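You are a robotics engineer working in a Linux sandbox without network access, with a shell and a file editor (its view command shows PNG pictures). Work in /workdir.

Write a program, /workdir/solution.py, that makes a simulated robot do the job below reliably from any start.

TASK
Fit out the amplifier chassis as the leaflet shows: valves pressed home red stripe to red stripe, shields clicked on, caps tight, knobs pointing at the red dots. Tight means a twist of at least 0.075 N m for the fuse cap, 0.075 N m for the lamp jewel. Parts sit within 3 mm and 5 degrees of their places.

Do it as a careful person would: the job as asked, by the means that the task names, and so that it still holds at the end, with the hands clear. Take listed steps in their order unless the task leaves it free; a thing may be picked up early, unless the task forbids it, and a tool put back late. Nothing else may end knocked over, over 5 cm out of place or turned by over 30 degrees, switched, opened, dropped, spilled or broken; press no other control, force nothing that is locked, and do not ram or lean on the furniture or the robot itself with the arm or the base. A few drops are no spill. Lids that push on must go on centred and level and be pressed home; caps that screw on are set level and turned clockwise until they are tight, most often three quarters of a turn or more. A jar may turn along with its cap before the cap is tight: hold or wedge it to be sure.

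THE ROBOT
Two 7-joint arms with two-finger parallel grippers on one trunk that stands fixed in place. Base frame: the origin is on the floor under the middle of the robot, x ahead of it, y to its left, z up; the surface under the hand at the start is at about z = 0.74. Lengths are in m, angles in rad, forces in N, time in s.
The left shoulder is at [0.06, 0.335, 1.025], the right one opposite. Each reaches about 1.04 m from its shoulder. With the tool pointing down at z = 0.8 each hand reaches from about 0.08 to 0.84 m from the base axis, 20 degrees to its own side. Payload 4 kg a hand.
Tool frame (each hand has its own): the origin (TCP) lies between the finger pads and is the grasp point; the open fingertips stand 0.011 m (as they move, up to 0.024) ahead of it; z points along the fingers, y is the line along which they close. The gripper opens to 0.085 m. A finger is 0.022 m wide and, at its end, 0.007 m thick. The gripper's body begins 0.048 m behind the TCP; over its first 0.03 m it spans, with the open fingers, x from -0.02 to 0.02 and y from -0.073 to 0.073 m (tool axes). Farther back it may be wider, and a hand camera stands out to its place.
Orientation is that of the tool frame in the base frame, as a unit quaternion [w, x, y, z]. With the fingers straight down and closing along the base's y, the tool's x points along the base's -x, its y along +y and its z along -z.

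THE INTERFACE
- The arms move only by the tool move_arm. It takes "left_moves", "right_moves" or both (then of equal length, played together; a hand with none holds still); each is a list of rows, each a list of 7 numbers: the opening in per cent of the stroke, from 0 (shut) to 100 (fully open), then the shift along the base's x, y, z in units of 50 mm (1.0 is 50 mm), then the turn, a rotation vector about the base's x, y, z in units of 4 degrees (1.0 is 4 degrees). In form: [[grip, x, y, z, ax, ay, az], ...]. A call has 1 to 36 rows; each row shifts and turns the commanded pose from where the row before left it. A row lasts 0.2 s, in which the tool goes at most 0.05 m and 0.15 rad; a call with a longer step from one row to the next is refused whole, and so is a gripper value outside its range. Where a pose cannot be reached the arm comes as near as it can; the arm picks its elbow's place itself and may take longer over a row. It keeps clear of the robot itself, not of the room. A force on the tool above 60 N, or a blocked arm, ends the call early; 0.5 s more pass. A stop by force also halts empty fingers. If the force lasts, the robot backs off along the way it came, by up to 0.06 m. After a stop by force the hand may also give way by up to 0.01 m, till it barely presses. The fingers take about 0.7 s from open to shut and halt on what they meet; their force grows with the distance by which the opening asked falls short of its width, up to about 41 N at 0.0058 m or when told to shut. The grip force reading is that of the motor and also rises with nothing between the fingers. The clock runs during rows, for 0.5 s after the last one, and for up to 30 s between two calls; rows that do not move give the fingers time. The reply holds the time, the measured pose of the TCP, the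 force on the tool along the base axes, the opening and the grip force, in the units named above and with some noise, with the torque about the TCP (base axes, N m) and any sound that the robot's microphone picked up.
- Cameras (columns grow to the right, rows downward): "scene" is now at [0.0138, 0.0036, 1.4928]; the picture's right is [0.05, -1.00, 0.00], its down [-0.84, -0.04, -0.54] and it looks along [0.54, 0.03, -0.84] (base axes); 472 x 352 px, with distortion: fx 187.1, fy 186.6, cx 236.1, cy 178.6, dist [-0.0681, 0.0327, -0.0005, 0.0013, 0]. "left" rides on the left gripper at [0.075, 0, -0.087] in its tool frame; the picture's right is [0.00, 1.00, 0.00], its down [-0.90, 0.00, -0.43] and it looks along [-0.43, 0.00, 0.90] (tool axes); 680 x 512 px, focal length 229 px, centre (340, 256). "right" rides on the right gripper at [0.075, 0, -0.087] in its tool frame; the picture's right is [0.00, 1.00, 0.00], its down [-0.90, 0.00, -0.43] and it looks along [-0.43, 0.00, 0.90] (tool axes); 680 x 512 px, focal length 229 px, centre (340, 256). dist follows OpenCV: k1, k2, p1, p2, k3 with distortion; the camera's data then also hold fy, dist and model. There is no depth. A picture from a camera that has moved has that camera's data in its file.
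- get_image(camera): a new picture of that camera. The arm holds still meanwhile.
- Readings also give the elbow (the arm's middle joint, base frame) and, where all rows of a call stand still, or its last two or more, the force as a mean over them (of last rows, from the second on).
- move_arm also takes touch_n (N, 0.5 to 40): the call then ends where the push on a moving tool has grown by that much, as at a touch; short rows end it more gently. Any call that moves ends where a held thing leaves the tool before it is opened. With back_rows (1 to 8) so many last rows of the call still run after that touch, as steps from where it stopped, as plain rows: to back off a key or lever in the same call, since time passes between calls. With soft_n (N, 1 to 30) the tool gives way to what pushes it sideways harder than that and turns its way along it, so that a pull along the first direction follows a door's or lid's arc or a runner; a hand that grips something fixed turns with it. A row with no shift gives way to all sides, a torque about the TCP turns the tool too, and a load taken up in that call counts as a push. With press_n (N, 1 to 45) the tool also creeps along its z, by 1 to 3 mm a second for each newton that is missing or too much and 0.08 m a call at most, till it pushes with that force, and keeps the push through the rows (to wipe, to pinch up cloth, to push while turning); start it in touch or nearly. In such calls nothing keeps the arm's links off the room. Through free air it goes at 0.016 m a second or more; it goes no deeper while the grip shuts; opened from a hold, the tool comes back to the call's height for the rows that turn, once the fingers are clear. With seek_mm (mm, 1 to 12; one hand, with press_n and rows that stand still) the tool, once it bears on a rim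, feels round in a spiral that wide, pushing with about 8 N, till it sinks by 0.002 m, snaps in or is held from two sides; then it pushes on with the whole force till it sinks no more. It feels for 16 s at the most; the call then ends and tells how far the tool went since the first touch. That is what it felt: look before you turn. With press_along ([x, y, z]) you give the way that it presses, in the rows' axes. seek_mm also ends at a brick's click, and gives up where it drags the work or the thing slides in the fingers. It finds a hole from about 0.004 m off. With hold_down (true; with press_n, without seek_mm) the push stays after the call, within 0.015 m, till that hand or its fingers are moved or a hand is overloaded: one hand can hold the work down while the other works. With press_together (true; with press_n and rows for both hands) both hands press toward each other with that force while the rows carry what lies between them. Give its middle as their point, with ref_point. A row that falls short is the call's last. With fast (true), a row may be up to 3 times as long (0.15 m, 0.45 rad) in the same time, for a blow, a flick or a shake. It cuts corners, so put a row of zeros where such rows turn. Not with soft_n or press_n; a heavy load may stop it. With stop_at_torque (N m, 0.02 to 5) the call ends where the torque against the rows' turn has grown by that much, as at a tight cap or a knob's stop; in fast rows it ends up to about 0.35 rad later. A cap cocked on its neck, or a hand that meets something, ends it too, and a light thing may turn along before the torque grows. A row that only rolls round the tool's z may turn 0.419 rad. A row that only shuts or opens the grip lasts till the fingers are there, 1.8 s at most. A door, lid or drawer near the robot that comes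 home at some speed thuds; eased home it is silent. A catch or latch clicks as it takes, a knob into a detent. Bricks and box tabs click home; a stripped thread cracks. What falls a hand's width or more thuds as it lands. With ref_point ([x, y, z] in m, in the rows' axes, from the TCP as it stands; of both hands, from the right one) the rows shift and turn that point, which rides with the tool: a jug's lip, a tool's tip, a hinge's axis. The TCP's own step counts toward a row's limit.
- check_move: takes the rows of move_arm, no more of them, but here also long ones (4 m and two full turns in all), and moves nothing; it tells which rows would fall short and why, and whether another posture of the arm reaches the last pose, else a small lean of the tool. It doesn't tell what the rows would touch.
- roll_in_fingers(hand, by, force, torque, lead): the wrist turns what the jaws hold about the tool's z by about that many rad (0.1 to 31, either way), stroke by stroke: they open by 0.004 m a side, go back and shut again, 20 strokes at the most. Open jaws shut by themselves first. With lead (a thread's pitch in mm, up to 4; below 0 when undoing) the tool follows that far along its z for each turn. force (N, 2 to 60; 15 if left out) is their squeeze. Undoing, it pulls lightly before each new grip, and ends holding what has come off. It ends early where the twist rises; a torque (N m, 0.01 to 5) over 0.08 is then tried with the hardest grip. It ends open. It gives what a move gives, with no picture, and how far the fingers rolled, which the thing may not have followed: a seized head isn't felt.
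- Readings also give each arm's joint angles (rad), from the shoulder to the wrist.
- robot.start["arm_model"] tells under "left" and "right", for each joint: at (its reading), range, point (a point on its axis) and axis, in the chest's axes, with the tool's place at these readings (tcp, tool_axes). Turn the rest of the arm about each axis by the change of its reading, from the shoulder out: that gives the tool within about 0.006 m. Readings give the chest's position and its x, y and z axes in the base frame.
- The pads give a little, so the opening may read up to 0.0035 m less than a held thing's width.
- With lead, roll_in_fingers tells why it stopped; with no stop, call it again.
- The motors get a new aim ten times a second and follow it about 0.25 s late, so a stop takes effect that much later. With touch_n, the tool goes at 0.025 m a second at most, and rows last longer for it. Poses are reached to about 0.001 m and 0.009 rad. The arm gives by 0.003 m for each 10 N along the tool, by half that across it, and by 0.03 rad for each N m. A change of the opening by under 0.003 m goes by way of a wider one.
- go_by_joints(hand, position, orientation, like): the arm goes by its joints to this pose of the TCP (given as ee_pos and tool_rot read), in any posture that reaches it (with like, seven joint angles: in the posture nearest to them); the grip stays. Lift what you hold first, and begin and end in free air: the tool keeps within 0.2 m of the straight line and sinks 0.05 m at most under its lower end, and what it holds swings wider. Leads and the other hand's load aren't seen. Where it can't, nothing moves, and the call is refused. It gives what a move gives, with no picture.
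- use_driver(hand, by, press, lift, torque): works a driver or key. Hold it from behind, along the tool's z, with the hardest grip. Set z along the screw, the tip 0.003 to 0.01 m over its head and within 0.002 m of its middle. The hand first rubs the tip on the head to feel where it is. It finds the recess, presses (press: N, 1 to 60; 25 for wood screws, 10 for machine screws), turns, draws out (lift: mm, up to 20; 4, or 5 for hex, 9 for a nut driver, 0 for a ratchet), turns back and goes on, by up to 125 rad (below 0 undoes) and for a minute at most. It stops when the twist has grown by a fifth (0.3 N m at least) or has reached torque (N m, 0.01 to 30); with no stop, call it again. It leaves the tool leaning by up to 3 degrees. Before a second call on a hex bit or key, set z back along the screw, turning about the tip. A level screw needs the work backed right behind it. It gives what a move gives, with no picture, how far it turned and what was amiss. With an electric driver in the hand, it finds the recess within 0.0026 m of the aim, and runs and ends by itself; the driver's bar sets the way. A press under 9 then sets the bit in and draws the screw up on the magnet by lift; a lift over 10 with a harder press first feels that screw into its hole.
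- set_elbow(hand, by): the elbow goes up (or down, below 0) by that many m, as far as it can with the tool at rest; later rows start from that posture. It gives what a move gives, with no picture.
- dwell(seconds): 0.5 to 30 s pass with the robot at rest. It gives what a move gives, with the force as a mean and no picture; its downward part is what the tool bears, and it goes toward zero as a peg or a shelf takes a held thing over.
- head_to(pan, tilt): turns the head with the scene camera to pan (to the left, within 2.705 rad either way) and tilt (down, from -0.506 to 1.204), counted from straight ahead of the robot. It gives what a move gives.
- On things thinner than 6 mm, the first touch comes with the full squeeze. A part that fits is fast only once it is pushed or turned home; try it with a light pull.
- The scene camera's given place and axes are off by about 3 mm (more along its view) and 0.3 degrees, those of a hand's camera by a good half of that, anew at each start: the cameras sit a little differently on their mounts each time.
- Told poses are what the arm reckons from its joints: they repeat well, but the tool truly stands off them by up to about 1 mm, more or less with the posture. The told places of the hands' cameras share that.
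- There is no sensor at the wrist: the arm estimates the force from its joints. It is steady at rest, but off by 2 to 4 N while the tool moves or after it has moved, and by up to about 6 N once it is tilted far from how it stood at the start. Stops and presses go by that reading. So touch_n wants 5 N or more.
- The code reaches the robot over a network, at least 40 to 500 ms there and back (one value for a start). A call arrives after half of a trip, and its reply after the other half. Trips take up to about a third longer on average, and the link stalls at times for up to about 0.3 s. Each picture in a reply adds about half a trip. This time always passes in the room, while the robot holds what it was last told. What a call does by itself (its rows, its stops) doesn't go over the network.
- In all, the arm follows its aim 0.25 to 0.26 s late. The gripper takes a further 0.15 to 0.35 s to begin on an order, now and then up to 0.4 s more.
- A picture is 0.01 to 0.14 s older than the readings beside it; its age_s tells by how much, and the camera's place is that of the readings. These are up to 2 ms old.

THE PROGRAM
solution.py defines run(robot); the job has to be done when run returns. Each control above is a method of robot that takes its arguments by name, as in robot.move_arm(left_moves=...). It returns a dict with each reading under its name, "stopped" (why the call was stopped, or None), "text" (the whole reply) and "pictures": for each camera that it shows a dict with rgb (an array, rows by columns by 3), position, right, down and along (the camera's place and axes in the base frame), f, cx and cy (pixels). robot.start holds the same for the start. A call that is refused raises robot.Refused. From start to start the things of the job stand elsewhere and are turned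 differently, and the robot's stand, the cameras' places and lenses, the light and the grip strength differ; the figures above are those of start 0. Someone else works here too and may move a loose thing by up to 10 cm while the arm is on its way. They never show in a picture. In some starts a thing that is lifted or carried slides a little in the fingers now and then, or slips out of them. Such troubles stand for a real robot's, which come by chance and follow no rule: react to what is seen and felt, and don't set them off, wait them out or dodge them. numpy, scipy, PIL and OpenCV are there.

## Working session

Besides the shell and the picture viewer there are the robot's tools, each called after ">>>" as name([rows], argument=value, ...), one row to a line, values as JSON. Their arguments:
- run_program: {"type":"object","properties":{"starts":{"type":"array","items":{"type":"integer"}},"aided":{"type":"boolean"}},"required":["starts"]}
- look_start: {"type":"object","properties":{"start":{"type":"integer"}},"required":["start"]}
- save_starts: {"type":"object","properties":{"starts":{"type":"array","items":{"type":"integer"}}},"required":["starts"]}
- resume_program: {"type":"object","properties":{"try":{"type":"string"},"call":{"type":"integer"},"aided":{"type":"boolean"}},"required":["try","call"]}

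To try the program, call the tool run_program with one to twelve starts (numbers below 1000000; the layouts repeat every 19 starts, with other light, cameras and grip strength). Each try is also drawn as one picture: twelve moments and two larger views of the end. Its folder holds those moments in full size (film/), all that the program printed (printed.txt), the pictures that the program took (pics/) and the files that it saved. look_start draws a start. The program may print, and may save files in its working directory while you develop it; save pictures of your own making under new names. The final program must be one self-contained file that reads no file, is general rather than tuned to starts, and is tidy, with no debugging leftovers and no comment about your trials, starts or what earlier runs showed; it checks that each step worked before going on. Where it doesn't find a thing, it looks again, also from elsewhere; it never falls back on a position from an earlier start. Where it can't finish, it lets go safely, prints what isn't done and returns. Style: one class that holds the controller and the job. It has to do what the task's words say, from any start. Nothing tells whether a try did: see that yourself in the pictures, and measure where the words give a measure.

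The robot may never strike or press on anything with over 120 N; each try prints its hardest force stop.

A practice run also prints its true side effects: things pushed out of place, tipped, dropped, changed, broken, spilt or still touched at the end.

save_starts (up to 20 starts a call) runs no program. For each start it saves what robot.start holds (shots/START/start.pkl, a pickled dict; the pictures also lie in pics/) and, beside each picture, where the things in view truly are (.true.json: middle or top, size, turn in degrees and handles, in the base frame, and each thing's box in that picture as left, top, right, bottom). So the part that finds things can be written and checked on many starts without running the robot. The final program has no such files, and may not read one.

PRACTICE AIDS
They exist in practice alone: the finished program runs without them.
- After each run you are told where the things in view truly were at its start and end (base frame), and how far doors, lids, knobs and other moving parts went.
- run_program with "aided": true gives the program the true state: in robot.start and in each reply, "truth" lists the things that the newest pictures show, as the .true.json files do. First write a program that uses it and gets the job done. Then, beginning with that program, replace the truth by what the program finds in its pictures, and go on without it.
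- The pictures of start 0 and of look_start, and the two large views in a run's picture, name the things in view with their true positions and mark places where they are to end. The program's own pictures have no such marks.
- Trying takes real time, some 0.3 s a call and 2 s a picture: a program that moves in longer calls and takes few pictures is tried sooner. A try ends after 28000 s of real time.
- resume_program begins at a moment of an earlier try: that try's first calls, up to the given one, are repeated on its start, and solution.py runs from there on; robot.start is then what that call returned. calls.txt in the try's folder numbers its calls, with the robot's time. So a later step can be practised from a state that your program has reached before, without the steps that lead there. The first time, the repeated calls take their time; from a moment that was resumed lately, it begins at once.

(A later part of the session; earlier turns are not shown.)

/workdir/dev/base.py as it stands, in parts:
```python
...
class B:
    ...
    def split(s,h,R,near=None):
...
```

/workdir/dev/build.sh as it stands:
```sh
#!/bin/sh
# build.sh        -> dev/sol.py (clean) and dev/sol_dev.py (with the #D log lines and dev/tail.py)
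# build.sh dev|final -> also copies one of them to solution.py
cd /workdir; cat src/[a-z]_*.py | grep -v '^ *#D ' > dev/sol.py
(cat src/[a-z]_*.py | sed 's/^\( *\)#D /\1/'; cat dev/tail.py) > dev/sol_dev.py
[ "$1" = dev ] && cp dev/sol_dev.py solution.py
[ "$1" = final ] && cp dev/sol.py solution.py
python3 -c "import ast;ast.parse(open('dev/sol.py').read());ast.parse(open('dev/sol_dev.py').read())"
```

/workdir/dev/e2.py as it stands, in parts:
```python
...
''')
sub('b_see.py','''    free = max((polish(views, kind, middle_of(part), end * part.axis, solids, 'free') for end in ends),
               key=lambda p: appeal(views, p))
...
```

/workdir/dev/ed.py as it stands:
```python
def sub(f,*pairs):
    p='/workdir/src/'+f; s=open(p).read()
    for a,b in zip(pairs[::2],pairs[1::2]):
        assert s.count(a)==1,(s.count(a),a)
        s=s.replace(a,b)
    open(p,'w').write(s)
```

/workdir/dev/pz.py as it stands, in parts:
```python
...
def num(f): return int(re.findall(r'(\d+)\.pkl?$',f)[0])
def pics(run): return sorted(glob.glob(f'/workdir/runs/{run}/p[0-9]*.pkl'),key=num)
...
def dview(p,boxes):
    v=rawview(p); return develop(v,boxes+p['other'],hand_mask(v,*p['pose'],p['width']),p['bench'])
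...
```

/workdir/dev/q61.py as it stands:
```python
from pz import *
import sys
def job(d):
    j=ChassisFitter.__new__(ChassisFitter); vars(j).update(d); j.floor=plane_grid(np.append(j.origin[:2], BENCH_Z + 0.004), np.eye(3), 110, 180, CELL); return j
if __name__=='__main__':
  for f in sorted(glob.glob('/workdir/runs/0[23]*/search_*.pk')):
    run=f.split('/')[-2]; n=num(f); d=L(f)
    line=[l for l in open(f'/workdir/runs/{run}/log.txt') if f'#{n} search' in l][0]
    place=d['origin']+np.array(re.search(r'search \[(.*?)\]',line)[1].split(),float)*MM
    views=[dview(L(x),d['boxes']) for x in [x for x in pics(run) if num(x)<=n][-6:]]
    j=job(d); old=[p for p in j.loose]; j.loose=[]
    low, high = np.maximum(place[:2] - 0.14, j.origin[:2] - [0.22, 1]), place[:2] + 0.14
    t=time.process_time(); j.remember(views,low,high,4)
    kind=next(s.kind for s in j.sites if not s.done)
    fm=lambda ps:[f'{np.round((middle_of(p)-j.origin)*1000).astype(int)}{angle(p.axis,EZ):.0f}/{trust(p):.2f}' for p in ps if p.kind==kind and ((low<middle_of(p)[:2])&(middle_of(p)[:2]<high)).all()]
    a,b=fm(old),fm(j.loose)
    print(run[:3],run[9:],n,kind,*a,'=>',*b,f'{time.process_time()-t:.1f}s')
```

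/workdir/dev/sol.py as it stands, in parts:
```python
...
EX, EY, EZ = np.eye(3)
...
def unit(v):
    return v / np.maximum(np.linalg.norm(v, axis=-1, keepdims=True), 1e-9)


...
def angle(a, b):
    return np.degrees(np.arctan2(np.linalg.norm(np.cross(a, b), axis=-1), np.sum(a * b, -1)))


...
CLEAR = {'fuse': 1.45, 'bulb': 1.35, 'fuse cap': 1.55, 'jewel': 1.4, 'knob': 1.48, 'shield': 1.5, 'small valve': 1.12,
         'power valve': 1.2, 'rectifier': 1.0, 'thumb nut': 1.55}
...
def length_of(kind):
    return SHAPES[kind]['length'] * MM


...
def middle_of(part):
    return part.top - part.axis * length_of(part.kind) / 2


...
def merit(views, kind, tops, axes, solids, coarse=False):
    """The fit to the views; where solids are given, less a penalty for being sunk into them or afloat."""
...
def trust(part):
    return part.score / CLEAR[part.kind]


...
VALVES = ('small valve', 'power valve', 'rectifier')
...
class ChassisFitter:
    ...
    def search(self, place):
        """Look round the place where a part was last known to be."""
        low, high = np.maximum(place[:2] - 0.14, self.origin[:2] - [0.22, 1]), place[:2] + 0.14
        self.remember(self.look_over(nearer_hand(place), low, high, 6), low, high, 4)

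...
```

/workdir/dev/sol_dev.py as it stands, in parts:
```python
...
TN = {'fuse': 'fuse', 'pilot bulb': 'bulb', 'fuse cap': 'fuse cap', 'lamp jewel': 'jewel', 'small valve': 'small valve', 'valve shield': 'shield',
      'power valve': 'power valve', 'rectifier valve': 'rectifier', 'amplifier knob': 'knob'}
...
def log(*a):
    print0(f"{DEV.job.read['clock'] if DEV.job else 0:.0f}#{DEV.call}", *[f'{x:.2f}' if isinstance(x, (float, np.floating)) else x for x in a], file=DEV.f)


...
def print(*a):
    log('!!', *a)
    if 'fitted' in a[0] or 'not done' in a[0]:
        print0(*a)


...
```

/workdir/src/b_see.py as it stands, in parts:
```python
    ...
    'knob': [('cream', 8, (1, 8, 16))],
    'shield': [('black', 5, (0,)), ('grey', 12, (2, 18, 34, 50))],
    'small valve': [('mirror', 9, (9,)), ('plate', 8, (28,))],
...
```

```bash
cd /workdir/dev; python3 - <<'E'
from ed import sub
sub('b_see.py',"('grey', 12, (2, 18, 34, 50))]","('grey', 12, (2, 18, 34, 50)), ('nickel', 8, (18, 34, 50))]")
E
cd ..; sh dev/build.sh dev; rm -rf src_036; cp -r src src_038; df -h /workdir | tail -1
```

```text
/dev/vda        252G   51G   31G  63% /
```

>>> run_program(starts=[627,631,633,636,639,641,643,644,645])

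```text
start 627: the program ran to its end; ended at 1290 s after 799 calls; force stops 0; side effects: none; picture: runs/038_start627/film.png
truly, at the start (base frame, m): pilot bulb middle [0.331, 0.006, 0.753], turned -172.0 degrees; fuse cap middle [0.329, -0.244, 0.749], turned -155.0 degrees; lamp jewel middle [0.387, -0.133, 0.751], turned 12.0 degrees; small valve middle [0.471, 0.223, 0.782], turned -131.0 degrees; small valve middle [0.419, 0.281, 0.782], turned -36.0 degrees; small valve middle [0.413, 0.23, 0.782], turned -76.0 degrees; valve shield middle [0.728, -0.268, 0.773], turned -94.0 degrees; valve shield middle [0.617, -0.303, 0.773], turned 28.0 degrees; valve shield middle [0.612, -0.249, 0.773], turned 105.0 degrees; power valve middle [0.65, 0.306, 0.781], turned -165.0 degrees; power valve middle [0.528, 0.217, 0.787], turned -151.0 degrees; rectifier valve middle [0.476, 0.275, 0.794], turned -71.0 degrees; amplifier knob middle [0.489, -0.204, 0.748], turned -55.0 degrees; amplifier knob middle [0.534, -0.195, 0.748], turned -132.0 degrees; amplifier knob middle [0.422, -0.249, 0.748], turned -169.0 degrees; amplifier knob middle [0.4, -0.175, 0.748], turned 20.0 degrees
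truly, at the end (base frame, m): lamp jewel middle [0.457, -0.072, 0.818], turned -60.0 degrees; valve shield middle [0.515, 0.125, 0.83], turned 76.0 degrees; valve shield middle [0.515, 0.08, 0.83], turned -51.0 degrees; valve shield middle [0.515, 0.035, 0.83], turned 34.0 degrees; power valve middle [0.515, -0.068, 0.838], turned -89.0 degrees; power valve middle [0.515, -0.019, 0.838], turned -90.0 degrees; rectifier valve middle [0.515, -0.122, 0.845], turned -91.0 degrees; amplifier knob middle [0.457, 0.026, 0.807], turned -90.0 degrees; amplifier knob middle [0.457, -0.02, 0.807], turned -90.0 degrees; amplifier knob middle [0.457, 0.072, 0.807], turned -91.0 degrees; amplifier knob middle [0.457, 0.118, 0.807], turned -90.0 degrees; tuning button middle [0.377, -0.568, 0.744], turned -75.0 degrees; machine head middle [0.423, -0.628, 0.746], turned -82.0 degrees; machine head middle [0.423, -0.699, 0.746], turned -100.0 degrees; tuning button middle [0.376, -0.506, 0.744], turned -90.0 degrees; black power lead middle [0.365, 0.483, 0.743]
all parts are fitted

start 631: the program ran to its end; ended at 1327 s after 800 calls; force stops 0; side effects: none; picture: runs/038_start631/film.png
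truly, at the start (base frame, m): fuse middle [0.351, 0.277, 0.76], turned -92.0 degrees; pilot bulb middle [0.353, 0.34, 0.753], turned -61.0 degrees; fuse cap middle [0.455, -0.222, 0.749], turned 98.0 degrees; lamp jewel middle [0.339, -0.328, 0.751], turned 18.0 degrees; small valve middle [0.466, 0.222, 0.782], turned -127.0 degrees; small valve middle [0.448, 0.338, 0.769], turned -35.0 degrees; small valve middle [0.408, 0.224, 0.782], turned -72.0 degrees; valve shield middle [0.562, -0.217, 0.773], turned -88.0 degrees; valve shield middle [0.543, -0.303, 0.773], turned 48.0 degrees; valve shield middle [0.513, -0.195, 0.773], turned -114.0 degrees; power valve middle [0.526, 0.272, 0.787], turned -52.0 degrees; power valve middle [0.524, 0.22, 0.787], turned -147.0 degrees; rectifier valve middle [0.468, 0.274, 0.794], turned -67.0 degrees; amplifier knob middle [0.513, -0.25, 0.748], turned 91.0 degrees; amplifier knob middle [0.48, -0.288, 0.748], turned 1.0 degrees; amplifier knob middle [0.293, -0.179, 0.748], turned -179.0 degrees
truly, at the end (base frame, m): fuse cap middle [0.407, -0.122, 0.823], turned -149.0 degrees; lamp jewel middle [0.407, -0.072, 0.818], turned 122.0 degrees; small valve middle [0.465, 0.08, 0.83], turned -91.0 degrees; small valve middle [0.465, 0.035, 0.83], turned -91.0 degrees; small valve middle [0.465, 0.125, 0.83], turned -90.0 degrees; valve shield middle [0.465, 0.035, 0.83], turned 1.0 degrees; valve shield middle [0.465, 0.08, 0.83], turned -162.0 degrees; valve shield middle [0.465, 0.125, 0.83], turned 157.0 degrees; power valve middle [0.465, -0.018, 0.838], turned -90.0 degrees; power valve middle [0.465, -0.068, 0.838], turned -91.0 degrees; rectifier valve middle [0.465, -0.122, 0.845], turned -90.0 degrees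; amplifier knob middle [0.407, -0.02, 0.807], turned -90.0 degrees; amplifier knob middle [0.407, 0.026, 0.807], turned -90.0 degrees; amplifier knob middle [0.407, 0.072, 0.807], turned -89.0 degrees; amplifier knob middle [0.407, 0.118, 0.807], turned -89.0 degrees; machine head middle [0.373, -0.628, 0.746], turned -82.0 degrees
all parts are fitted

start 633: the program ran to its end; ended at 1254 s after 813 calls; force stops 0; side effects: none; picture: runs/038_start633/film.png
truly, at the start (base frame, m): fuse middle [0.351, 0.249, 0.76], turned -89.0 degrees; pilot bulb middle [0.452, 0.349, 0.753], turned -38.0 degrees; fuse cap middle [0.331, -0.181, 0.749], turned 33.0 degrees; lamp jewel middle [0.282, -0.347, 0.751], turned 86.0 degrees; small valve middle [0.468, 0.198, 0.782], turned -124.0 degrees; small valve middle [0.435, 0.313, 0.769], turned 149.0 degrees; small valve middle [0.41, 0.197, 0.782], turned -69.0 degrees; valve shield middle [0.564, -0.212, 0.773], turned -101.0 degrees; valve shield middle [0.551, -0.288, 0.773], turned -85.0 degrees; valve shield middle [0.517, -0.199, 0.773], turned -94.0 degrees; power valve middle [0.608, 0.282, 0.781], turned -152.0 degrees; power valve middle [0.526, 0.199, 0.787], turned -144.0 degrees; rectifier valve middle [0.468, 0.25, 0.794], turned -64.0 degrees; amplifier knob middle [0.469, -0.221, 0.748], turned -118.0 degrees; amplifier knob middle [0.449, -0.303, 0.748], turned -122.0 degrees; amplifier knob middle [0.329, -0.101, 0.748], turned -8.0 degrees
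truly, at the end (base frame, m): fuse cap middle [0.406, -0.122, 0.823], turned 101.0 degrees; lamp jewel middle [0.407, -0.072, 0.818], turned 4.0 degrees; small valve middle [0.465, 0.035, 0.83], turned -91.0 degrees; valve shield middle [0.465, 0.08, 0.83], turned -100.0 degrees; valve shield middle [0.465, 0.035, 0.83], turned 46.0 degrees; valve shield middle [0.465, 0.125, 0.83], turned -174.0 degrees; power valve middle [0.465, -0.068, 0.838], turned -90.0 degrees; power valve middle [0.465, -0.018, 0.838], turned -91.0 degrees; rectifier valve middle [0.464, -0.122, 0.845], turned -89.0 degrees; amplifier knob middle [0.407, 0.026, 0.807], turned -90.0 degrees; amplifier knob middle [0.407, -0.02, 0.807], turned -90.0 degrees; amplifier knob middle [0.407, 0.072, 0.807], turned -91.0 degrees; amplifier knob middle [0.407, 0.118, 0.807], turned -90.0 degrees; machine head middle [0.373, -0.628, 0.746], turned -82.0 degrees; tuning button middle [0.327, -0.568, 0.744], turned -75.0 degrees; machine head middle [0.373, -0.699, 0.746], turned -100.0 degrees
all parts are fitted

start 636: the program ran to its end; ended at 1489 s after 842 calls; force stops 0; side effects: none; picture: runs/038_start636/film.png
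truly, at the start (base frame, m): fuse middle [0.388, 0.293, 0.76], turned -97.0 degrees; pilot bulb middle [0.329, 0.013, 0.753], turned -54.0 degrees; fuse cap middle [0.337, -0.081, 0.749], turned 1.0 degrees; lamp jewel middle [0.369, -0.312, 0.751], turned -39.0 degrees; small valve middle [0.498, 0.227, 0.782], turned -132.0 degrees; small valve middle [0.447, 0.286, 0.782], turned -37.0 degrees; small valve middle [0.435, 0.2, 0.769], turned -18.0 degrees; valve shield middle [0.61, -0.212, 0.773], turned -90.0 degrees; valve shield middle [0.769, -0.286, 0.773], turned -120.0 degrees; valve shield middle [0.558, -0.225, 0.773], turned -93.0 degrees; power valve middle [0.694, 0.276, 0.781], turned -116.0 degrees; power valve middle [0.556, 0.22, 0.787], turned -152.0 degrees; rectifier valve middle [0.504, 0.279, 0.794], turned -72.0 degrees; amplifier knob middle [0.384, -0.098, 0.748], turned -56.0 degrees; amplifier knob middle [0.495, -0.308, 0.748], turned 7.0 degrees; amplifier knob middle [0.33, -0.151, 0.748], turned -19.0 degrees
truly, at the end (base frame, m): fuse cap middle [0.457, -0.122, 0.823], turned 6.0 degrees; lamp jewel middle [0.457, -0.072, 0.818], turned -84.0 degrees; small valve middle [0.515, 0.08, 0.83], turned -90.0 degrees; valve shield middle [0.515, 0.08, 0.83], turned 16.0 degrees; valve shield middle [0.515, 0.125, 0.83], turned 50.0 degrees; valve shield middle [0.515, 0.035, 0.83], turned 137.0 degrees; power valve middle [0.515, -0.068, 0.838], turned -90.0 degrees; power valve middle [0.515, -0.018, 0.838], turned -90.0 degrees; rectifier valve middle [0.515, -0.122, 0.845], turned -91.0 degrees; amplifier knob middle [0.457, 0.072, 0.807], turned -90.0 degrees; amplifier knob middle [0.457, -0.02, 0.807], turned -90.0 degrees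; amplifier knob middle [0.457, 0.118, 0.807], turned -88.0 degrees; amplifier knob middle [0.457, 0.026, 0.807], turned -90.0 degrees; tuning button middle [0.377, -0.568, 0.744], turned -75.0 degrees; machine head middle [0.423, -0.628, 0.746], turned -82.0 degrees; machine head middle [0.423, -0.699, 0.746], turned -100.0 degrees
all parts are fitted

start 639: the program ran to its end; ended at 1644 s after 853 calls; force stops 0; side effects: none; picture: runs/038_start639/film.png
truly, at the start (base frame, m): fuse middle [0.375, 0.166, 0.76], turned -90.0 degrees; pilot bulb middle [0.341, -0.052, 0.753], turned -163.0 degrees; fuse cap middle [0.288, -0.18, 0.749], turned 111.0 degrees; lamp jewel middle [0.474, -0.365, 0.751], turned 151.0 degrees; small valve middle [0.499, 0.072, 0.776], turned 99.0 degrees; small valve middle [0.434, 0.166, 0.782], turned -30.0 degrees; small valve middle [0.399, 0.072, 0.776], turned 42.0 degrees; valve shield middle [0.553, -0.321, 0.773], turned -93.0 degrees; valve shield middle [0.682, -0.366, 0.773], turned -88.0 degrees; valve shield middle [0.507, -0.302, 0.773], turned -96.0 degrees; power valve middle [0.654, 0.185, 0.781], turned -106.0 degrees; power valve middle [0.55, 0.114, 0.787], turned -145.0 degrees; rectifier valve middle [0.492, 0.166, 0.794], turned -65.0 degrees; amplifier knob middle [0.328, -0.295, 0.748], turned -60.0 degrees; amplifier knob middle [0.336, -0.366, 0.748], turned 57.0 degrees; amplifier knob middle [0.332, -0.191, 0.748], turned 140.0 degrees
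truly, at the end (base frame, m): fuse cap middle [0.407, -0.222, 0.823], turned -96.0 degrees; lamp jewel middle [0.407, -0.172, 0.818], turned 136.0 degrees; valve shield middle [0.465, -0.065, 0.83], turned 156.0 degrees; valve shield middle [0.465, 0.025, 0.83], turned 161.0 degrees; valve shield middle [0.465, -0.02, 0.83], turned 65.0 degrees; power valve middle [0.465, -0.118, 0.838], turned -90.0 degrees; power valve middle [0.466, -0.168, 0.838], turned -90.0 degrees; rectifier valve middle [0.466, -0.222, 0.845], turned -87.0 degrees; amplifier knob middle [0.407, -0.028, 0.807], turned -89.0 degrees; amplifier knob middle [0.407, -0.074, 0.807], turned -90.0 degrees; amplifier knob middle [0.407, 0.018, 0.807], turned -90.0 degrees; amplifier knob middle [0.407, -0.12, 0.807], turned -90.0 degrees; tuning button middle [0.326, -0.606, 0.744], turned -90.0 degrees; tuning button middle [0.327, -0.668, 0.744], turned -75.0 degrees; tuning button middle [0.327, -0.545, 0.744], turned -102.0 degrees; machine head middle [0.373, -0.728, 0.746], turned -82.0 degrees
all parts are fitted

start 641: the program ran to its end; ended at 1333 s after 823 calls; force stops 0; side effects: none; picture: runs/038_start641/film.png
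truly, at the start (base frame, m): fuse middle [0.425, 0.366, 0.76], turned -90.0 degrees; pilot bulb middle [0.38, 0.144, 0.753], turned -18.0 degrees; fuse cap middle [0.375, -0.184, 0.749], turned 169.0 degrees; lamp jewel middle [0.575, -0.165, 0.751], turned 116.0 degrees; small valve middle [0.542, 0.314, 0.782], turned -125.0 degrees; small valve middle [0.487, 0.407, 0.769], turned -13.0 degrees; small valve middle [0.484, 0.314, 0.782], turned -70.0 degrees; valve shield middle [0.706, -0.166, 0.773], turned 174.0 degrees; valve shield middle [0.63, -0.182, 0.773], turned 113.0 degrees; valve shield middle [0.614, -0.09, 0.773], turned -105.0 degrees; power valve middle [0.717, 0.366, 0.781], turned -44.0 degrees; power valve middle [0.644, 0.356, 0.781], turned 100.0 degrees; rectifier valve middle [0.541, 0.429, 0.773], turned -144.0 degrees; amplifier knob middle [0.487, -0.083, 0.748], turned -163.0 degrees; amplifier knob middle [0.517, -0.157, 0.748], turned 156.0 degrees; amplifier knob middle [0.394, -0.048, 0.748], turned -169.0 degrees
truly, at the end (base frame, m): fuse cap middle [0.457, -0.022, 0.823], turned -3.0 degrees; lamp jewel middle [0.457, 0.028, 0.818], turned 116.0 degrees; valve shield middle [0.515, 0.135, 0.83], turned 114.0 degrees; valve shield middle [0.515, 0.18, 0.83], turned -167.0 degrees; valve shield middle [0.515, 0.225, 0.83], turned 99.0 degrees; power valve middle [0.515, 0.082, 0.838], turned -90.0 degrees; power valve middle [0.514, 0.032, 0.838], turned -89.0 degrees; rectifier valve middle [0.515, -0.022, 0.845], turned -90.0 degrees; amplifier knob middle [0.457, 0.172, 0.807], turned -89.0 degrees; amplifier knob middle [0.457, 0.218, 0.807], turned -90.0 degrees; amplifier knob middle [0.457, 0.08, 0.807], turned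 -91.0 degrees; amplifier knob middle [0.457, 0.126, 0.807], turned -91.0 degrees; black power lead middle [0.365, 0.583, 0.743]; machine head middle [0.423, -0.599, 0.746], turned -100.0 degrees; blue patch lead middle [0.45, 0.589, 0.743]; machine head middle [0.423, -0.528, 0.746], turned -82.0 degrees
all parts are fitted

start 643: the program ran to its end; ended at 1622 s after 910 calls; force stops 0; side effects: none; picture: runs/038_start643/film.png
truly, at the start (base frame, m): fuse middle [0.394, 0.363, 0.76], turned -90.0 degrees; pilot bulb middle [0.323, 0.316, 0.753], turned 125.0 degrees; fuse cap middle [0.383, 0.049, 0.749], turned 53.0 degrees; lamp jewel middle [0.335, -0.247, 0.751], turned -91.0 degrees; small valve middle [0.511, 0.311, 0.782], turned -125.0 degrees; small valve middle [0.453, 0.363, 0.782], turned -30.0 degrees; small valve middle [0.453, 0.311, 0.782], turned -70.0 degrees; valve shield middle [0.62, -0.093, 0.773], turned -91.0 degrees; valve shield middle [0.606, -0.15, 0.773], turned 21.0 degrees; valve shield middle [0.54, -0.091, 0.773], turned -85.0 degrees; power valve middle [0.639, 0.354, 0.781], turned -125.0 degrees; power valve middle [0.569, 0.312, 0.787], turned -145.0 degrees; rectifier valve middle [0.49, 0.464, 0.757], turned -13.0 degrees; amplifier knob middle [0.557, -0.166, 0.748], turned 114.0 degrees; amplifier knob middle [0.384, -0.199, 0.748], turned -55.0 degrees; amplifier knob middle [0.348, -0.064, 0.748], turned -141.0 degrees
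truly, at the end (base frame, m): fuse cap middle [0.457, -0.022, 0.823], turned 104.0 degrees; lamp jewel middle [0.457, 0.028, 0.818], turned 37.0 degrees; valve shield middle [0.515, 0.18, 0.83], turned -140.0 degrees; valve shield middle [0.515, 0.135, 0.83], turned -99.0 degrees; valve shield middle [0.515, 0.225, 0.83], turned 155.0 degrees; power valve middle [0.515, 0.032, 0.838], turned -89.0 degrees; power valve middle [0.516, 0.082, 0.838], turned -90.0 degrees; rectifier valve middle [0.515, -0.022, 0.845], turned -90.0 degrees; amplifier knob middle [0.457, 0.08, 0.807], turned -90.0 degrees; amplifier knob middle [0.457, 0.218, 0.807], turned -90.0 degrees; amplifier knob middle [0.457, 0.172, 0.807], turned -90.0 degrees; amplifier knob middle [0.457, 0.126, 0.807], turned -90.0 degrees; black power lead middle [0.365, 0.583, 0.743]; machine head middle [0.423, -0.599, 0.746], turned -100.0 degrees; blue patch lead middle [0.45, 0.589, 0.743]; machine head middle [0.423, -0.528, 0.746], turned -82.0 degrees
all parts are fitted

start 644: the program ran to its end; ended at 1491 s after 807 calls; force stops 0; side effects: none; picture: runs/038_start644/film.png
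truly, at the start (base frame, m): fuse middle [0.525, 0.266, 0.76], turned -90.0 degrees; pilot bulb middle [0.518, 0.178, 0.753], turned 67.0 degrees; fuse cap middle [0.519, -0.182, 0.749], turned 70.0 degrees; lamp jewel middle [0.715, -0.314, 0.751], turned 96.0 degrees; small valve middle [0.642, 0.214, 0.782], turned -125.0 degrees; small valve middle [0.613, 0.328, 0.769], turned -47.0 degrees; small valve middle [0.55, 0.172, 0.776], turned -170.0 degrees; valve shield middle [0.709, -0.253, 0.773], turned -89.0 degrees; valve shield middle [0.771, -0.307, 0.773], turned 159.0 degrees; valve shield middle [0.698, -0.207, 0.773], turned -103.0 degrees; power valve middle [0.794, 0.253, 0.781], turned -67.0 degrees; power valve middle [0.7, 0.214, 0.787], turned -145.0 degrees; rectifier valve middle [0.642, 0.266, 0.794], turned -65.0 degrees; amplifier knob middle [0.629, -0.212, 0.748], turned -58.0 degrees; amplifier knob middle [0.564, -0.248, 0.748], turned 5.0 degrees; amplifier knob middle [0.614, -0.271, 0.748], turned -80.0 degrees
truly, at the end (base frame, m): fuse cap middle [0.557, -0.122, 0.823], turned 59.0 degrees; lamp jewel middle [0.557, -0.072, 0.818], turned -162.0 degrees; valve shield middle [0.615, 0.035, 0.83], turned -39.0 degrees; valve shield middle [0.615, 0.125, 0.83], turned 47.0 degrees; valve shield middle [0.615, 0.08, 0.83], turned 146.0 degrees; power valve middle [0.615, -0.068, 0.838], turned -90.0 degrees; power valve middle [0.615, -0.018, 0.838], turned -91.0 degrees; rectifier valve middle [0.615, -0.122, 0.845], turned -90.0 degrees; amplifier knob middle [0.557, 0.118, 0.807], turned -91.0 degrees; amplifier knob middle [0.557, 0.026, 0.807], turned -90.0 degrees; amplifier knob middle [0.557, 0.072, 0.807], turned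 -91.0 degrees; amplifier knob middle [0.557, -0.02, 0.807], turned -90.0 degrees; tuning button middle [0.477, -0.568, 0.744], turned -75.0 degrees; tuning button middle [0.476, -0.506, 0.744], turned -90.0 degrees; machine head middle [0.523, -0.628, 0.746], turned -82.0 degrees; black power lead middle [0.465, 0.483, 0.743]
all parts are fitted

start 645: the program ran to its end; ended at 1764 s after 888 calls; force stops 0; side effects: none; picture: runs/038_start645/film.png
truly, at the start (base frame, m): fuse middle [0.57, 0.218, 0.76], turned -87.0 degrees; pilot bulb middle [0.55, -0.134, 0.753], turned 70.0 degrees; fuse cap middle [0.51, -0.226, 0.749], turned -95.0 degrees; lamp jewel middle [0.545, -0.166, 0.751], turned -179.0 degrees; small valve middle [0.689, 0.171, 0.782], turned -122.0 degrees; small valve middle [0.628, 0.221, 0.782], turned -27.0 degrees; small valve middle [0.631, 0.169, 0.782], turned -67.0 degrees; valve shield middle [0.834, -0.326, 0.773], turned -177.0 degrees; valve shield middle [0.782, -0.325, 0.773], turned 80.0 degrees; valve shield middle [0.738, -0.271, 0.773], turned 100.0 degrees; power valve middle [0.814, 0.277, 0.781], turned 23.0 degrees; power valve middle [0.747, 0.174, 0.787], turned -142.0 degrees; rectifier valve middle [0.686, 0.223, 0.794], turned -62.0 degrees; amplifier knob middle [0.649, -0.292, 0.748], turned -28.0 degrees; amplifier knob middle [0.729, -0.335, 0.748], turned 89.0 degrees; amplifier knob middle [0.613, -0.243, 0.748], turned -31.0 degrees
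truly, at the end (base frame, m): fuse cap middle [0.607, -0.172, 0.823], turned 6.0 degrees; lamp jewel middle [0.607, -0.122, 0.818], turned -170.0 degrees; small valve middle [0.665, -0.015, 0.83], turned -90.0 degrees; valve shield middle [0.665, 0.075, 0.83], turned -77.0 degrees; valve shield middle [0.665, 0.03, 0.83], turned 169.0 degrees; valve shield middle [0.665, -0.015, 0.83], turned 159.0 degrees; power valve middle [0.663, -0.068, 0.839], turned -91.0 degrees; power valve middle [0.665, -0.118, 0.838], turned -89.0 degrees; rectifier valve middle [0.666, -0.172, 0.845], turned -89.0 degrees; amplifier knob middle [0.607, 0.022, 0.807], turned -90.0 degrees; amplifier knob middle [0.607, -0.024, 0.807], turned -90.0 degrees; amplifier knob middle [0.607, 0.068, 0.807], turned -89.0 degrees; amplifier knob middle [0.607, -0.07, 0.807], turned -91.0 degrees; tuning button middle [0.527, -0.617, 0.744], turned -75.0 degrees; tuning button middle [0.526, -0.556, 0.744], turned -90.0 degrees; tuning button middle [0.527, -0.495, 0.744], turned -102.0 degrees
all parts are fitted
```

```bash
cd /workdir; grep -E '!!|SLIP|noway|short |REFUSED|push|missed|Trace|FAULT|fallen|unclear' runs/038_*/log.txt | grep -vE 'fitted|  check' | cut -c10-170 | head -50; echo; grep -E 'rectifier' runs/038_start639/log.txt | grep -v '^[0-9#]*    ' | cut -c1-200; grep -E 'check (power|fuse cap)|touch|press|upright|seek' runs/038_start645/log.txt | awk -F'#' '$1>1000' | grep -v '> move'| cut -c1-200 | head -24; grep 'check fuse cap' runs/038_start627/log.txt | cut -c1-200
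```

```text
start633/log.txt:1012#641 !! knob: the knob is not there
start636/log.txt:1153#630 !! knob: the knob is not there
start639/log.txt:1269#641 !! rectifier: the rectifier did not go in
start641/log.txt:1184#710 !! knob: the knob seems to have been moved
start645/log.txt:11#8   noway left [-20  -1  90] [0. 0. 0.] -> [-18 -70  90] [0. 0. 0.] route [70.   0.1]
start645/log.txt:22#13   noway left [-300  675  173] [-0.1  0.2 80.1] -> [-20  -1  90] [25.  0.  0.] route [736.5  83.3]

1215#623 seen right rectifier@[ 27 266  -2] tilt 0 tr 1.04 mark -155.8 sg 0.39 was 0.96
1228#628   glimpse 0.95 rectifier@[ 27 266  -2] tilt 0 tr 1.11 mark -155.6
1245#636   load rectifier@[   0 -122   83] tilt 0 mark -179.9 turned -1.72 sg 2.73
1245#636   hover rectifier@[   0 -122   83] tilt 0 mark -179.9 marks 2 [ 0.5 -0.8  0. ]
1269#641 !! rectifier: the rectifier did not go in
1286#652   in air [  19.7   -0.1 -270. ] rectifier@[-130  101   54] tilt 21 tr 1.13 mark -154.1 moved [ 0.5 -0.7  0. ] by 0.95
1297#657   load rectifier@[  -1 -122   83] tilt 0 mark 180.0 turned 5.53 sg 2.68
1297#657   hover rectifier@[  -1 -122   83] tilt 0 mark 180.0 marks 2 [ 0.6 -0.5  0. ]
1326#672 check rectifier@[   1 -122   48] tilt 0 tr 0.88 mark -176.2 sg 0.53 off [1.4 0.  0. ] other 0.05 [ 1.2 -0.1 -0.8] 0.62 True
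1340#681 check rectifier@[   1 -122   48] tilt 0 tr 0.85 mark -176.2 sg 0.46 off [ 1.6 -0.2  0. ] other 0.06 [ 0.6 -0.1 -0.8] 1.92 True
1350#685   glimpse 0.78 rectifier@[   1 -122   48] tilt 1 tr 0.94 mark -176.6
1382#701 check rectifier@[   1 -122   48] tilt 0 tr 0.92 mark -179.3 sg 0.55 off [1.2 0.2 0. ] other 0.07 [ 0.8 -0.1 -1. ] 1.42 True
1020#500   touch [-0.5  0.5  0.2] True [-0.4, 1.9, 2.1]
1152#565   touch [-1.1  0.6 -0.6] True [-0.5, -1.2, -0.7]
1230#604   touch [0.4 0.7 6. ] False [0.0, -0.7, -3.9]
1232#605   press [0.2 0.8 0.2] True [-1.1, 1.9, 18.5]
1251#615 check power valve@[  1 -68  41] tilt 0 tr 0.82 mark -179.6 sg 0.44 off [ 1.2 -0.2  0. ] other 0.11 [-0.4  0.1  2. ] 1.93 True
1307#642   touch [-0.9 -0.8 11.1] False [-2.7, 2.1, -0.3]
1310#643   seek [-3.6  0.9  1.1] True [-1.0, 0.3, 0.5]
1328#653 check power valve@[ -1 -19  41] tilt 0 tr 0.59 mark 178.2 sg 0.79 off [-1.2 -1.2  0. ] other 0.18 [-1.5 -1.9 -0.1] 4.42 True
1356#665 check power valve@[  0 -18  41] tilt 0 tr 0.61 mark 178.9 sg 0.54 off [-0.2  0.   0. ] other 0.19 [-1.1  0.   1. ] 4.33 True
1416#695   touch [-0.2 -0.5  5.8] False [0.1, 0.1, 0.2]
1418#696   press [-0.3 -0.  -0.1] True [-3.0, 1.6, 18.5]
1542#763   touch [-0.3  0.  -0.2] True [-0.3, 1.0, 1.7]
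1607#800   touch [-0.1  0.6  9.7] False [-0.4, 1.9, 2.2]
1610#801   seek [-1.1 -0.   0.2] True [-0.9, 1.6, 1.6]
1673#837   touch [ 0.  -0.1  9. ] False [-1.7, 2.0, 1.2]
1676#838   seek [-0.4  0.2 -0.3] True [-1.1, 2.5, 1.2]
1738#875   touch [-0.2  0.5  9.8] False [-0.8, 2.0, 2.6]
1744#876   seek [-1.4 -0.8 -0.6] True [0.0, 0.7, 1.4]
494#276 check fuse cap@[ -58 -122   26] tilt 0 tr 0.91 sg inf off [-0.2 -0.2  0. ] other 0.06 [-0.2 -0.1  0.5] 1.35 True
```

```bash
cd /workdir; export OMP_NUM_THREADS=1 OPENBLAS_NUM_THREADS=1; python3 - <<'E'
import re,glob,numpy as np,collections
R=collections.defaultdict(list)
for f in sorted(glob.glob('runs/0[123]*/log.txt')):
    prev=''
    for l in open(f):
        m=re.search(r' (touch|press|seek|upright) \[(.*?)\]',l)
        if m: prev=m[1]+' '+m[2]
        m=re.search(r'#(\d+) check (.*?)@.*? tr (\S+).* ttilt (\d+).* off \[(.*?)\] other (\S+) \[(.*?)\] (\S+) True',l)
        if m:
            R[m[2]].append(int(m[4]))
            if int(m[4])>=3: print(f[5:-8],m[1],m[2],'ttilt',m[4],'tr',m[3],'off',m[5],'gain',m[6],m[8],'|',prev)
for k,v in R.items(): print(k,len(v),np.bincount(v))
S=collections.defaultdict(list)
for f in sorted(glob.glob('runs/02[89]*/log.txt')+glob.glob('runs/03[0368]*/log.txt')):
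    last=None
    for l in open(f):
        m=re.search(r' (touch|press|seek) \[(.*?)\] (True|False)',l)
        if m: last=(m[1],np.array(m[2].split(),float),m[3])
        m=re.search(r' check (.*?)@',l)
        if m and last: S[m[1],last[0]].append((round(float(np.hypot(*last[1][:2])),1),f[9:-8])); last=None
for k in sorted(S): print(k,len(S[k]),sorted(S[k])[::-1][:5])
E
```

```text
016_start10 678 power valve ttilt 3 tr 0.91 off  4.  -1.8  1.1 gain 0.16 2.35 | press  2.8 -0.3  0.4
016_start10 689 power valve ttilt 3 tr 0.87 off  4.  -1.4  0.  gain 0.09 2.42 | press  2.8 -0.3  0.4
016_start17 374 small valve ttilt 4 tr 0.81 off 4. 0. 0. gain 0.08 4.25 | press -0.9 -0.6  0.9
016_start17 383 small valve ttilt 4 tr 0.72 off  1.6 -0.4  0.  gain 0.12 3.98 | press -0.9 -0.6  0.9
032_start0 603 small valve ttilt 4 tr 0.77 off 2.2 0.  0.  gain 0.12 11.35 | seek  2.5 -0.6 14. 
032_start6 597 small valve ttilt 3 tr 0.84 off  1. -2.  0. gain 0.02 1.60 | press  0.1 -0.7  0.2
032_start6 606 small valve ttilt 3 tr 0.69 off  1.2 -1.8  0.  gain 0.08 9.58 | press  0.1 -0.7  0.2
034_start15 339 small valve ttilt 3 tr 0.72 off 0.4 0.2 0.  gain 0.08 13.57 | press  0.4  0.1 -0.9
034_start15 348 small valve ttilt 3 tr 0.85 off 1.4 0.6 0.  gain 0.03 7.68 | press  0.4  0.1 -0.9
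034_start15 366 small valve ttilt 3 tr 0.86 off 1.6 0.2 0.  gain 0.09 11.66 | press  0.4  0.1 -0.9
037_start25 371 small valve ttilt 4 tr 0.68 off 2.2 1.4 0.  gain 0.06 4.12 | seek 2.9 1.4 8.2
037_start25 380 small valve ttilt 4 tr 0.71 off 3.4 1.  0.  gain 0.06 8.29 | seek 2.9 1.4 8.2
037_start25 575 small valve ttilt 6 tr 0.72 off -2.  -2.4  0.  gain 0.01 1.88 | seek -1.5 -2.8  0.7
037_start25 584 small valve ttilt 6 tr 0.58 off -0.6 -1.2  0.  gain 0.14 5.18 | seek -1.5 -2.8  0.7
037_start25 602 small valve ttilt 5 tr 0.74 off -0.4 -2.4  0.  gain 0.04 4.48 | seek -1.5 -2.8  0.7
037_start25 611 small valve ttilt 5 tr 0.74 off -0.4 -2.8  0.  gain 0.04 7.44 | seek -1.5 -2.8  0.7
037_start32 668 small valve ttilt 5 tr 0.80 off  2.2 -0.4  0.  gain 0.07 2.68 | press  1.4 -0.9 -4.5
bulb 38 [38]
fuse 34 [34]
jewel 40 [40]
fuse cap 39 [39]
small valve 154 [47 71 21  5  5  3  2]
shield 84 [84]
power valve 81 [34 34 11  2]
rectifier 29 [17  9  3]
knob 128 [128]
('bulb', 'seek') 10 [(1.9, 'start621'), (1.9, 'start112'), (1.8, 'start633'), (1.3, 'start207'), (1.3, 'start150')]
('bulb', 'touch') 44 [(1.5, 'start501'), (1.4, 'start119'), (1.4, 'start110'), (1.3, 'start117'), (1.1, 'start636')]
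('fuse', 'press') 35 [(1.4, 'start111'), (1.1, 'start227'), (1.1, 'start116'), (1.0, 'start208'), (0.9, 'start627')]
('fuse', 'seek') 18 [(2.8, 'start236'), (2.2, 'start645'), (2.1, 'start117'), (2.0, 'start233'), (1.8, 'start644')]
('fuse cap', 'press') 45 [(1.6, 'start114'), (1.3, 'start119'), (1.2, 'start111'), (1.0, 'start221'), (1.0, 'start220')]
('fuse cap', 'seek') 8 [(2.7, 'start501'), (2.4, 'start633'), (2.4, 'start609'), (2.3, 'start233'), (1.6, 'start236')]
('jewel', 'press') 53 [(2.4, 'start227'), (1.3, 'start633'), (1.2, 'start238'), (1.2, 'start150'), (0.9, 'start627')]
('jewel', 'seek') 1 [(0.9, 'start507')]
('knob', 'press') 17 [(1.3, 'start228'), (1.3, 'start113'), (1.3, 'start109'), (1.2, 'start621'), (1.1, 'start639')]
('knob', 'seek') 56 [(2.5, 'start119'), (1.9, 'start501'), (1.8, 'start501'), (1.8, 'start207'), (1.7, 'start627')]
('knob', 'touch') 135 [(1.5, 'start501'), (1.5, 'start242'), (1.5, 'start242'), (1.4, 'start610'), (1.4, 'start227')]
('power valve', 'press') 94 [(2.6, 'start110'), (2.4, 'start641'), (2.3, 'start113'), (2.2, 'start610'), (2.1, 'start112')]
('power valve', 'seek') 11 [(4.0, 'start507'), (3.7, 'start645'), (2.9, 'start109'), (2.3, 'start233'), (2.1, 'start507')]
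('rectifier', 'press') 42 [(2.0, 'start616'), (1.9, 'start501'), (1.8, 'start113'), (1.7, 'start615'), (1.7, 'start111')]
('rectifier', 'seek') 10 [(3.1, 'start242'), (2.0, 'start207'), (1.5, 'start131'), (1.3, 'start644'), (1.1, 'start150')]
('shield', 'seek') 44 [(3.0, 'start501'), (2.1, 'start227'), (2.0, 'start247'), (1.8, 'start609'), (1.8, 'start501')]
('shield', 'touch') 115 [(1.7, 'start639'), (1.7, 'start507'), (1.6, 'start644'), (1.4, 'start227'), (1.3, 'start645')]
('small valve', 'press') 152 [(1.5, 'start609'), (1.4, 'start228'), (1.4, 'start227'), (1.4, 'start227'), (1.4, 'start227')]
('small valve', 'seek') 7 [(3.8, 'start150'), (2.1, 'start627'), (1.8, 'start644'), (1.7, 'start221'), (1.6, 'start621')]
```

```bash
cd /workdir/dev; export OMP_NUM_THREADS=1 OPENBLAS_NUM_THREADS=1; cat > q81.py <<'E'
"""lean of seated valves: pivot fit against truth"""
from q66 import *
import os
def pivot(views,site,depth):
    foot=site.top-EZ*depth; g=np.radians(np.arange(-8,8.1,.5)); axes=np.array([unit(np.array([a,b,1])) for a in g for b in g])
    sc=merit(views,site.kind,foot+axes*depth,axes,None); w=np.exp((sc-sc.max())/.015); ax=unit(w@axes)
    return ax,sc.max(),sc[len(sc)//2]
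def one(run):
    out=[]; F=pics(run)
    for f in sorted(glob.glob(f'/workdir/runs/{run}/check_*.pk'),key=num):
        d=L(f); site=d['site']; kind=site.kind
        if kind not in VALVES or not site.fast: continue
        P=[L(x) for x in [x for x in F if num(x)<=num(f)][-3:]]
        T=[t for p in P for t in p['truth'] or [] if TN.get(t['name'])==kind and np.linalg.norm(t['centre']-middle_of(site))<.008]
        if not T and not ALL: continue
        V=[dview(p,d['boxes']) for p in P]; ax,s1,s0=pivot(V,site,length_of(kind)-site.way)
        t=T[0] if T else dict(tilt=-1,centre=middle_of(site))
        out.append((kind,run,num(f),t['tilt'],angle(ax,EZ),s1-s0,*((t['centre']-middle_of(site))[:2]*1000),*np.degrees(ax[:2]),trust(site.part),s1/CLEAR[kind]))
    return out
ALL=len(sys.argv)>1
if __name__=='__main__':
    from multiprocessing import Pool
    runs=[os.path.basename(r) for r in sorted(glob.glob('/workdir/runs/'+(sys.argv[1] if ALL else '03[12457]_*')))]
    R=sum(Pool(2).map(one,runs,1),[])
    for kind in VALVES:
        a=np.array([r[3:] for r in R if r[0]==kind]); print(kind,len(a))
        for t in np.unique(a[:,0]): b=a[a[:,0]==t]; print('  true',t,'n',len(b),'est',np.round(np.percentile(b[:,1],[0,10,50,90,100]),1),'gain',np.round(np.percentile(b[:,2],[10,50,90,100]),2))
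    for r in R:
        if r[4]>3 and r[0]!='small valve': print(r[:3],np.round(r[3:],2))
E
time python3 q81.py; python3 q81.py '03[368]_*'
```

```text
small valve 87
  true 0.0 n 24 est [0.2 0.3 0.7 1.3 1.9] gain [0.   0.02 0.07 0.09]
  true 1.0 n 42 est [0.3 0.5 1.  2.4 3.1] gain [0.01 0.05 0.1  0.17]
  true 2.0 n 8 est [1.6 1.8 2.2 2.6 2.7] gain [0.09 0.12 0.22 0.23]
  true 3.0 n 5 est [2.5 2.5 3.3 3.7 3.8] gain [0.11 0.25 0.29 0.32]
  true 4.0 n 3 est [3.7 4.1 5.7 5.8 5.8] gain [0.18 0.23 0.25 0.25]
  true 5.0 n 3 est [5.  5.1 5.7 6.1 6.2] gain [0.25 0.27 0.32 0.33]
  true 6.0 n 2 est [6.2 6.2 6.3 6.4 6.4] gain [0.29 0.29 0.29 0.29]
power valve 48
  true 0.0 n 22 est [0.3 0.4 0.7 1.3 1.6] gain [0.   0.03 0.07 0.12]
  true 1.0 n 19 est [0.7 1.  1.5 2.3 3.1] gain [0.04 0.09 0.21 0.22]
  true 2.0 n 7 est [1.5 1.5 1.8 2.7 3.8] gain [0.04 0.11 0.18 0.18]
rectifier 15
  true 0.0 n 11 est [0.2 0.4 0.5 0.9 1.1] gain [0.02 0.05 0.1  0.14]
  true 1.0 n 4 est [0.8 0.9 1.  1.4 1.6] gain [0.09 0.12 0.15 0.16]
('power valve', '032_start0', 888) [ 2.    3.77  0.18  1.84  0.02  3.72 -0.62  0.88  0.8 ]
('power valve', '037_start36', 1168) [1.   3.09 0.09 2.02 1.04 3.06 0.4  0.94 0.86]
small valve 116
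  true -1.0 n 116 est [0.1 0.4 1.1 2.3 4.1] gain [0.01 0.05 0.17 0.25]
power valve 73
  true -1.0 n 73 est [0.1 0.3 0.9 2.  4.1] gain [0.   0.05 0.15 0.33]
rectifier 35
  true -1.0 n 35 est [0.1 0.2 0.6 1.4 1.8] gain [0.   0.05 0.16 0.23]
('power valve', '036_start610', 581) [-1.    4.11  0.18  0.    0.    4.09  0.38  0.75  0.88]
('power valve', '036_start610', 592) [-1.    3.73  0.13  0.    0.    3.72 -0.17  0.78  0.79]
('power valve', '038_start645', 653) [-1.    3.33  0.33  0.    0.   -3.32  0.34  0.59  0.71]
('power valve', '038_start645', 665) [-1.    3.22  0.15  0.    0.   -3.2  -0.3   0.61  0.73]
real	0m27.112s
user	0m43.761s
sys	0m1.874s
```

```bash
cd /workdir; ls; wc -l src/*; grep -n "def " src/e_job.py
```

```text
dev
pics
runs
shots
solution.py
src
src_030
src_033
src_038
start0
v
   118 src/a_head.py
   588 src/b_see.py
   168 src/c_room.py
   403 src/d_plan.py
   972 src/e_job.py
  2249 total
28:def count_at(places, part):
35:    def __init__(self, robot):
52:    def pose(self, hand):
56:    def width(self, hand):
59:    def error(self, hand, goal):
64:    def is_at(self, hand, goal, distance, degrees):
67:    def rows(self, hand, stances):
73:    def take_in(self, hand, reply, free):
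82:    def play(self, hand, stances, **options):
97:    def check_loads(self, suspect):
111:    def slide(self, hand, goal, step=0.02, **options):
116:    def arrive(self, hand, goal):
127:    def set_opening(self, hand, width):
132:    def press(self, hand, force, **options):
139:    def scenery(self, but=None):
144:    def other_hand(self, hand):
149:    def things(self, hand):
153:    def haze(self):
162:    def travel(self, hand, goal):
184:    def is_wound(self, hand, most):
189:    def park(self, hand):
204:    def straighten(self, hand):
210:    def make_room(self, hand):
217:    def picture(self, camera):
220:    def snap(self, hand):
228:    def tour(self, hand, stances, take, enough=None):
243:    def look_at(self, hand, part, count, leans=LEANS):
255:    def look_over(self, hand, low, high, count):
257:        def grid(step):
271:    def on_chassis(self, points):
275:    def is_astray(self, part):
279:    def remember(self, views, low, high, count):
309:    def notice_fallen_in(self, views):
320:    def barred(self):
326:    def may_be_loose(self, part):
330:    def furnish(self):
333:    def find_chassis(self):
347:    def calibrate_hand(self, hand):
367:    def lay_out(self, origin, axes):
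377:    def survey(self, hand):
400:    def search(self, place):
406:    def doubts_about(self, part):
409:    def inspect(self, hand, part):
430:    def open_sites(self, kind):
433:    def pose_costs(self, hand, width, pos, axes, things, cost=0, bound=np.inf, most=None):
451:    def clutter_at(self, points):
456:    def free_spots(self, but):
464:    def plan_insertions(self, hand, grip, marks, things, bound):
477:    def plan_sequels(self, hand, grip, marks, things, spots, bound=np.inf, tried=(), blind=False):
502:    def plan_grip(self, hands, parts, in_the_way=(), bound=np.inf, blind=False, tried=(), holds=grips):
529:    def plan_push(self, part):
558:    def push_out(self, hand, first, last):
571:    def clear_round(self, part):
585:    def grasp(self, plan, views, solids):
622:    def let_go(self, hand, grip):
627:    def pick_up(self, kind):
652:    def wants_push(self, part, plan):
660:    def note_miss(self, part):
664:    def take(self, plan, views):
669:    def bring_on(self, hand):
693:    def set_down(self, hand, goal):
707:    def offers(self, giver, tilts):
719:    def plan_meeting(self, giver):
731:    def gauge_load(self, hand, leans):
745:    def pass_on(self, giver):
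757:    def study_load(self, hand, view):
767:    def seat_stance(self, hand, site, axes):
775:    def insert(self, hand, site, axes):
794:    def drive_home(self, hand, site, seat):
796:        def height():
812:    def press_home(self, hand, site, force):
820:    def roll(self, hand, site, by, **options):
827:    def screw_down(self, hand, site):
835:    def finish(self, hand, site):
844:    def check(self, site, views):
866:    def correct(self, site):
895:    def holder(self):
898:    def fit_all(self, kind):
924:    def do_job(self):
934:    def put_down(self, hand):
942:    def lower_and_release(self, hand):
946:    def stand_clear(self):
959:    def run(self):
971:def run(robot):
```

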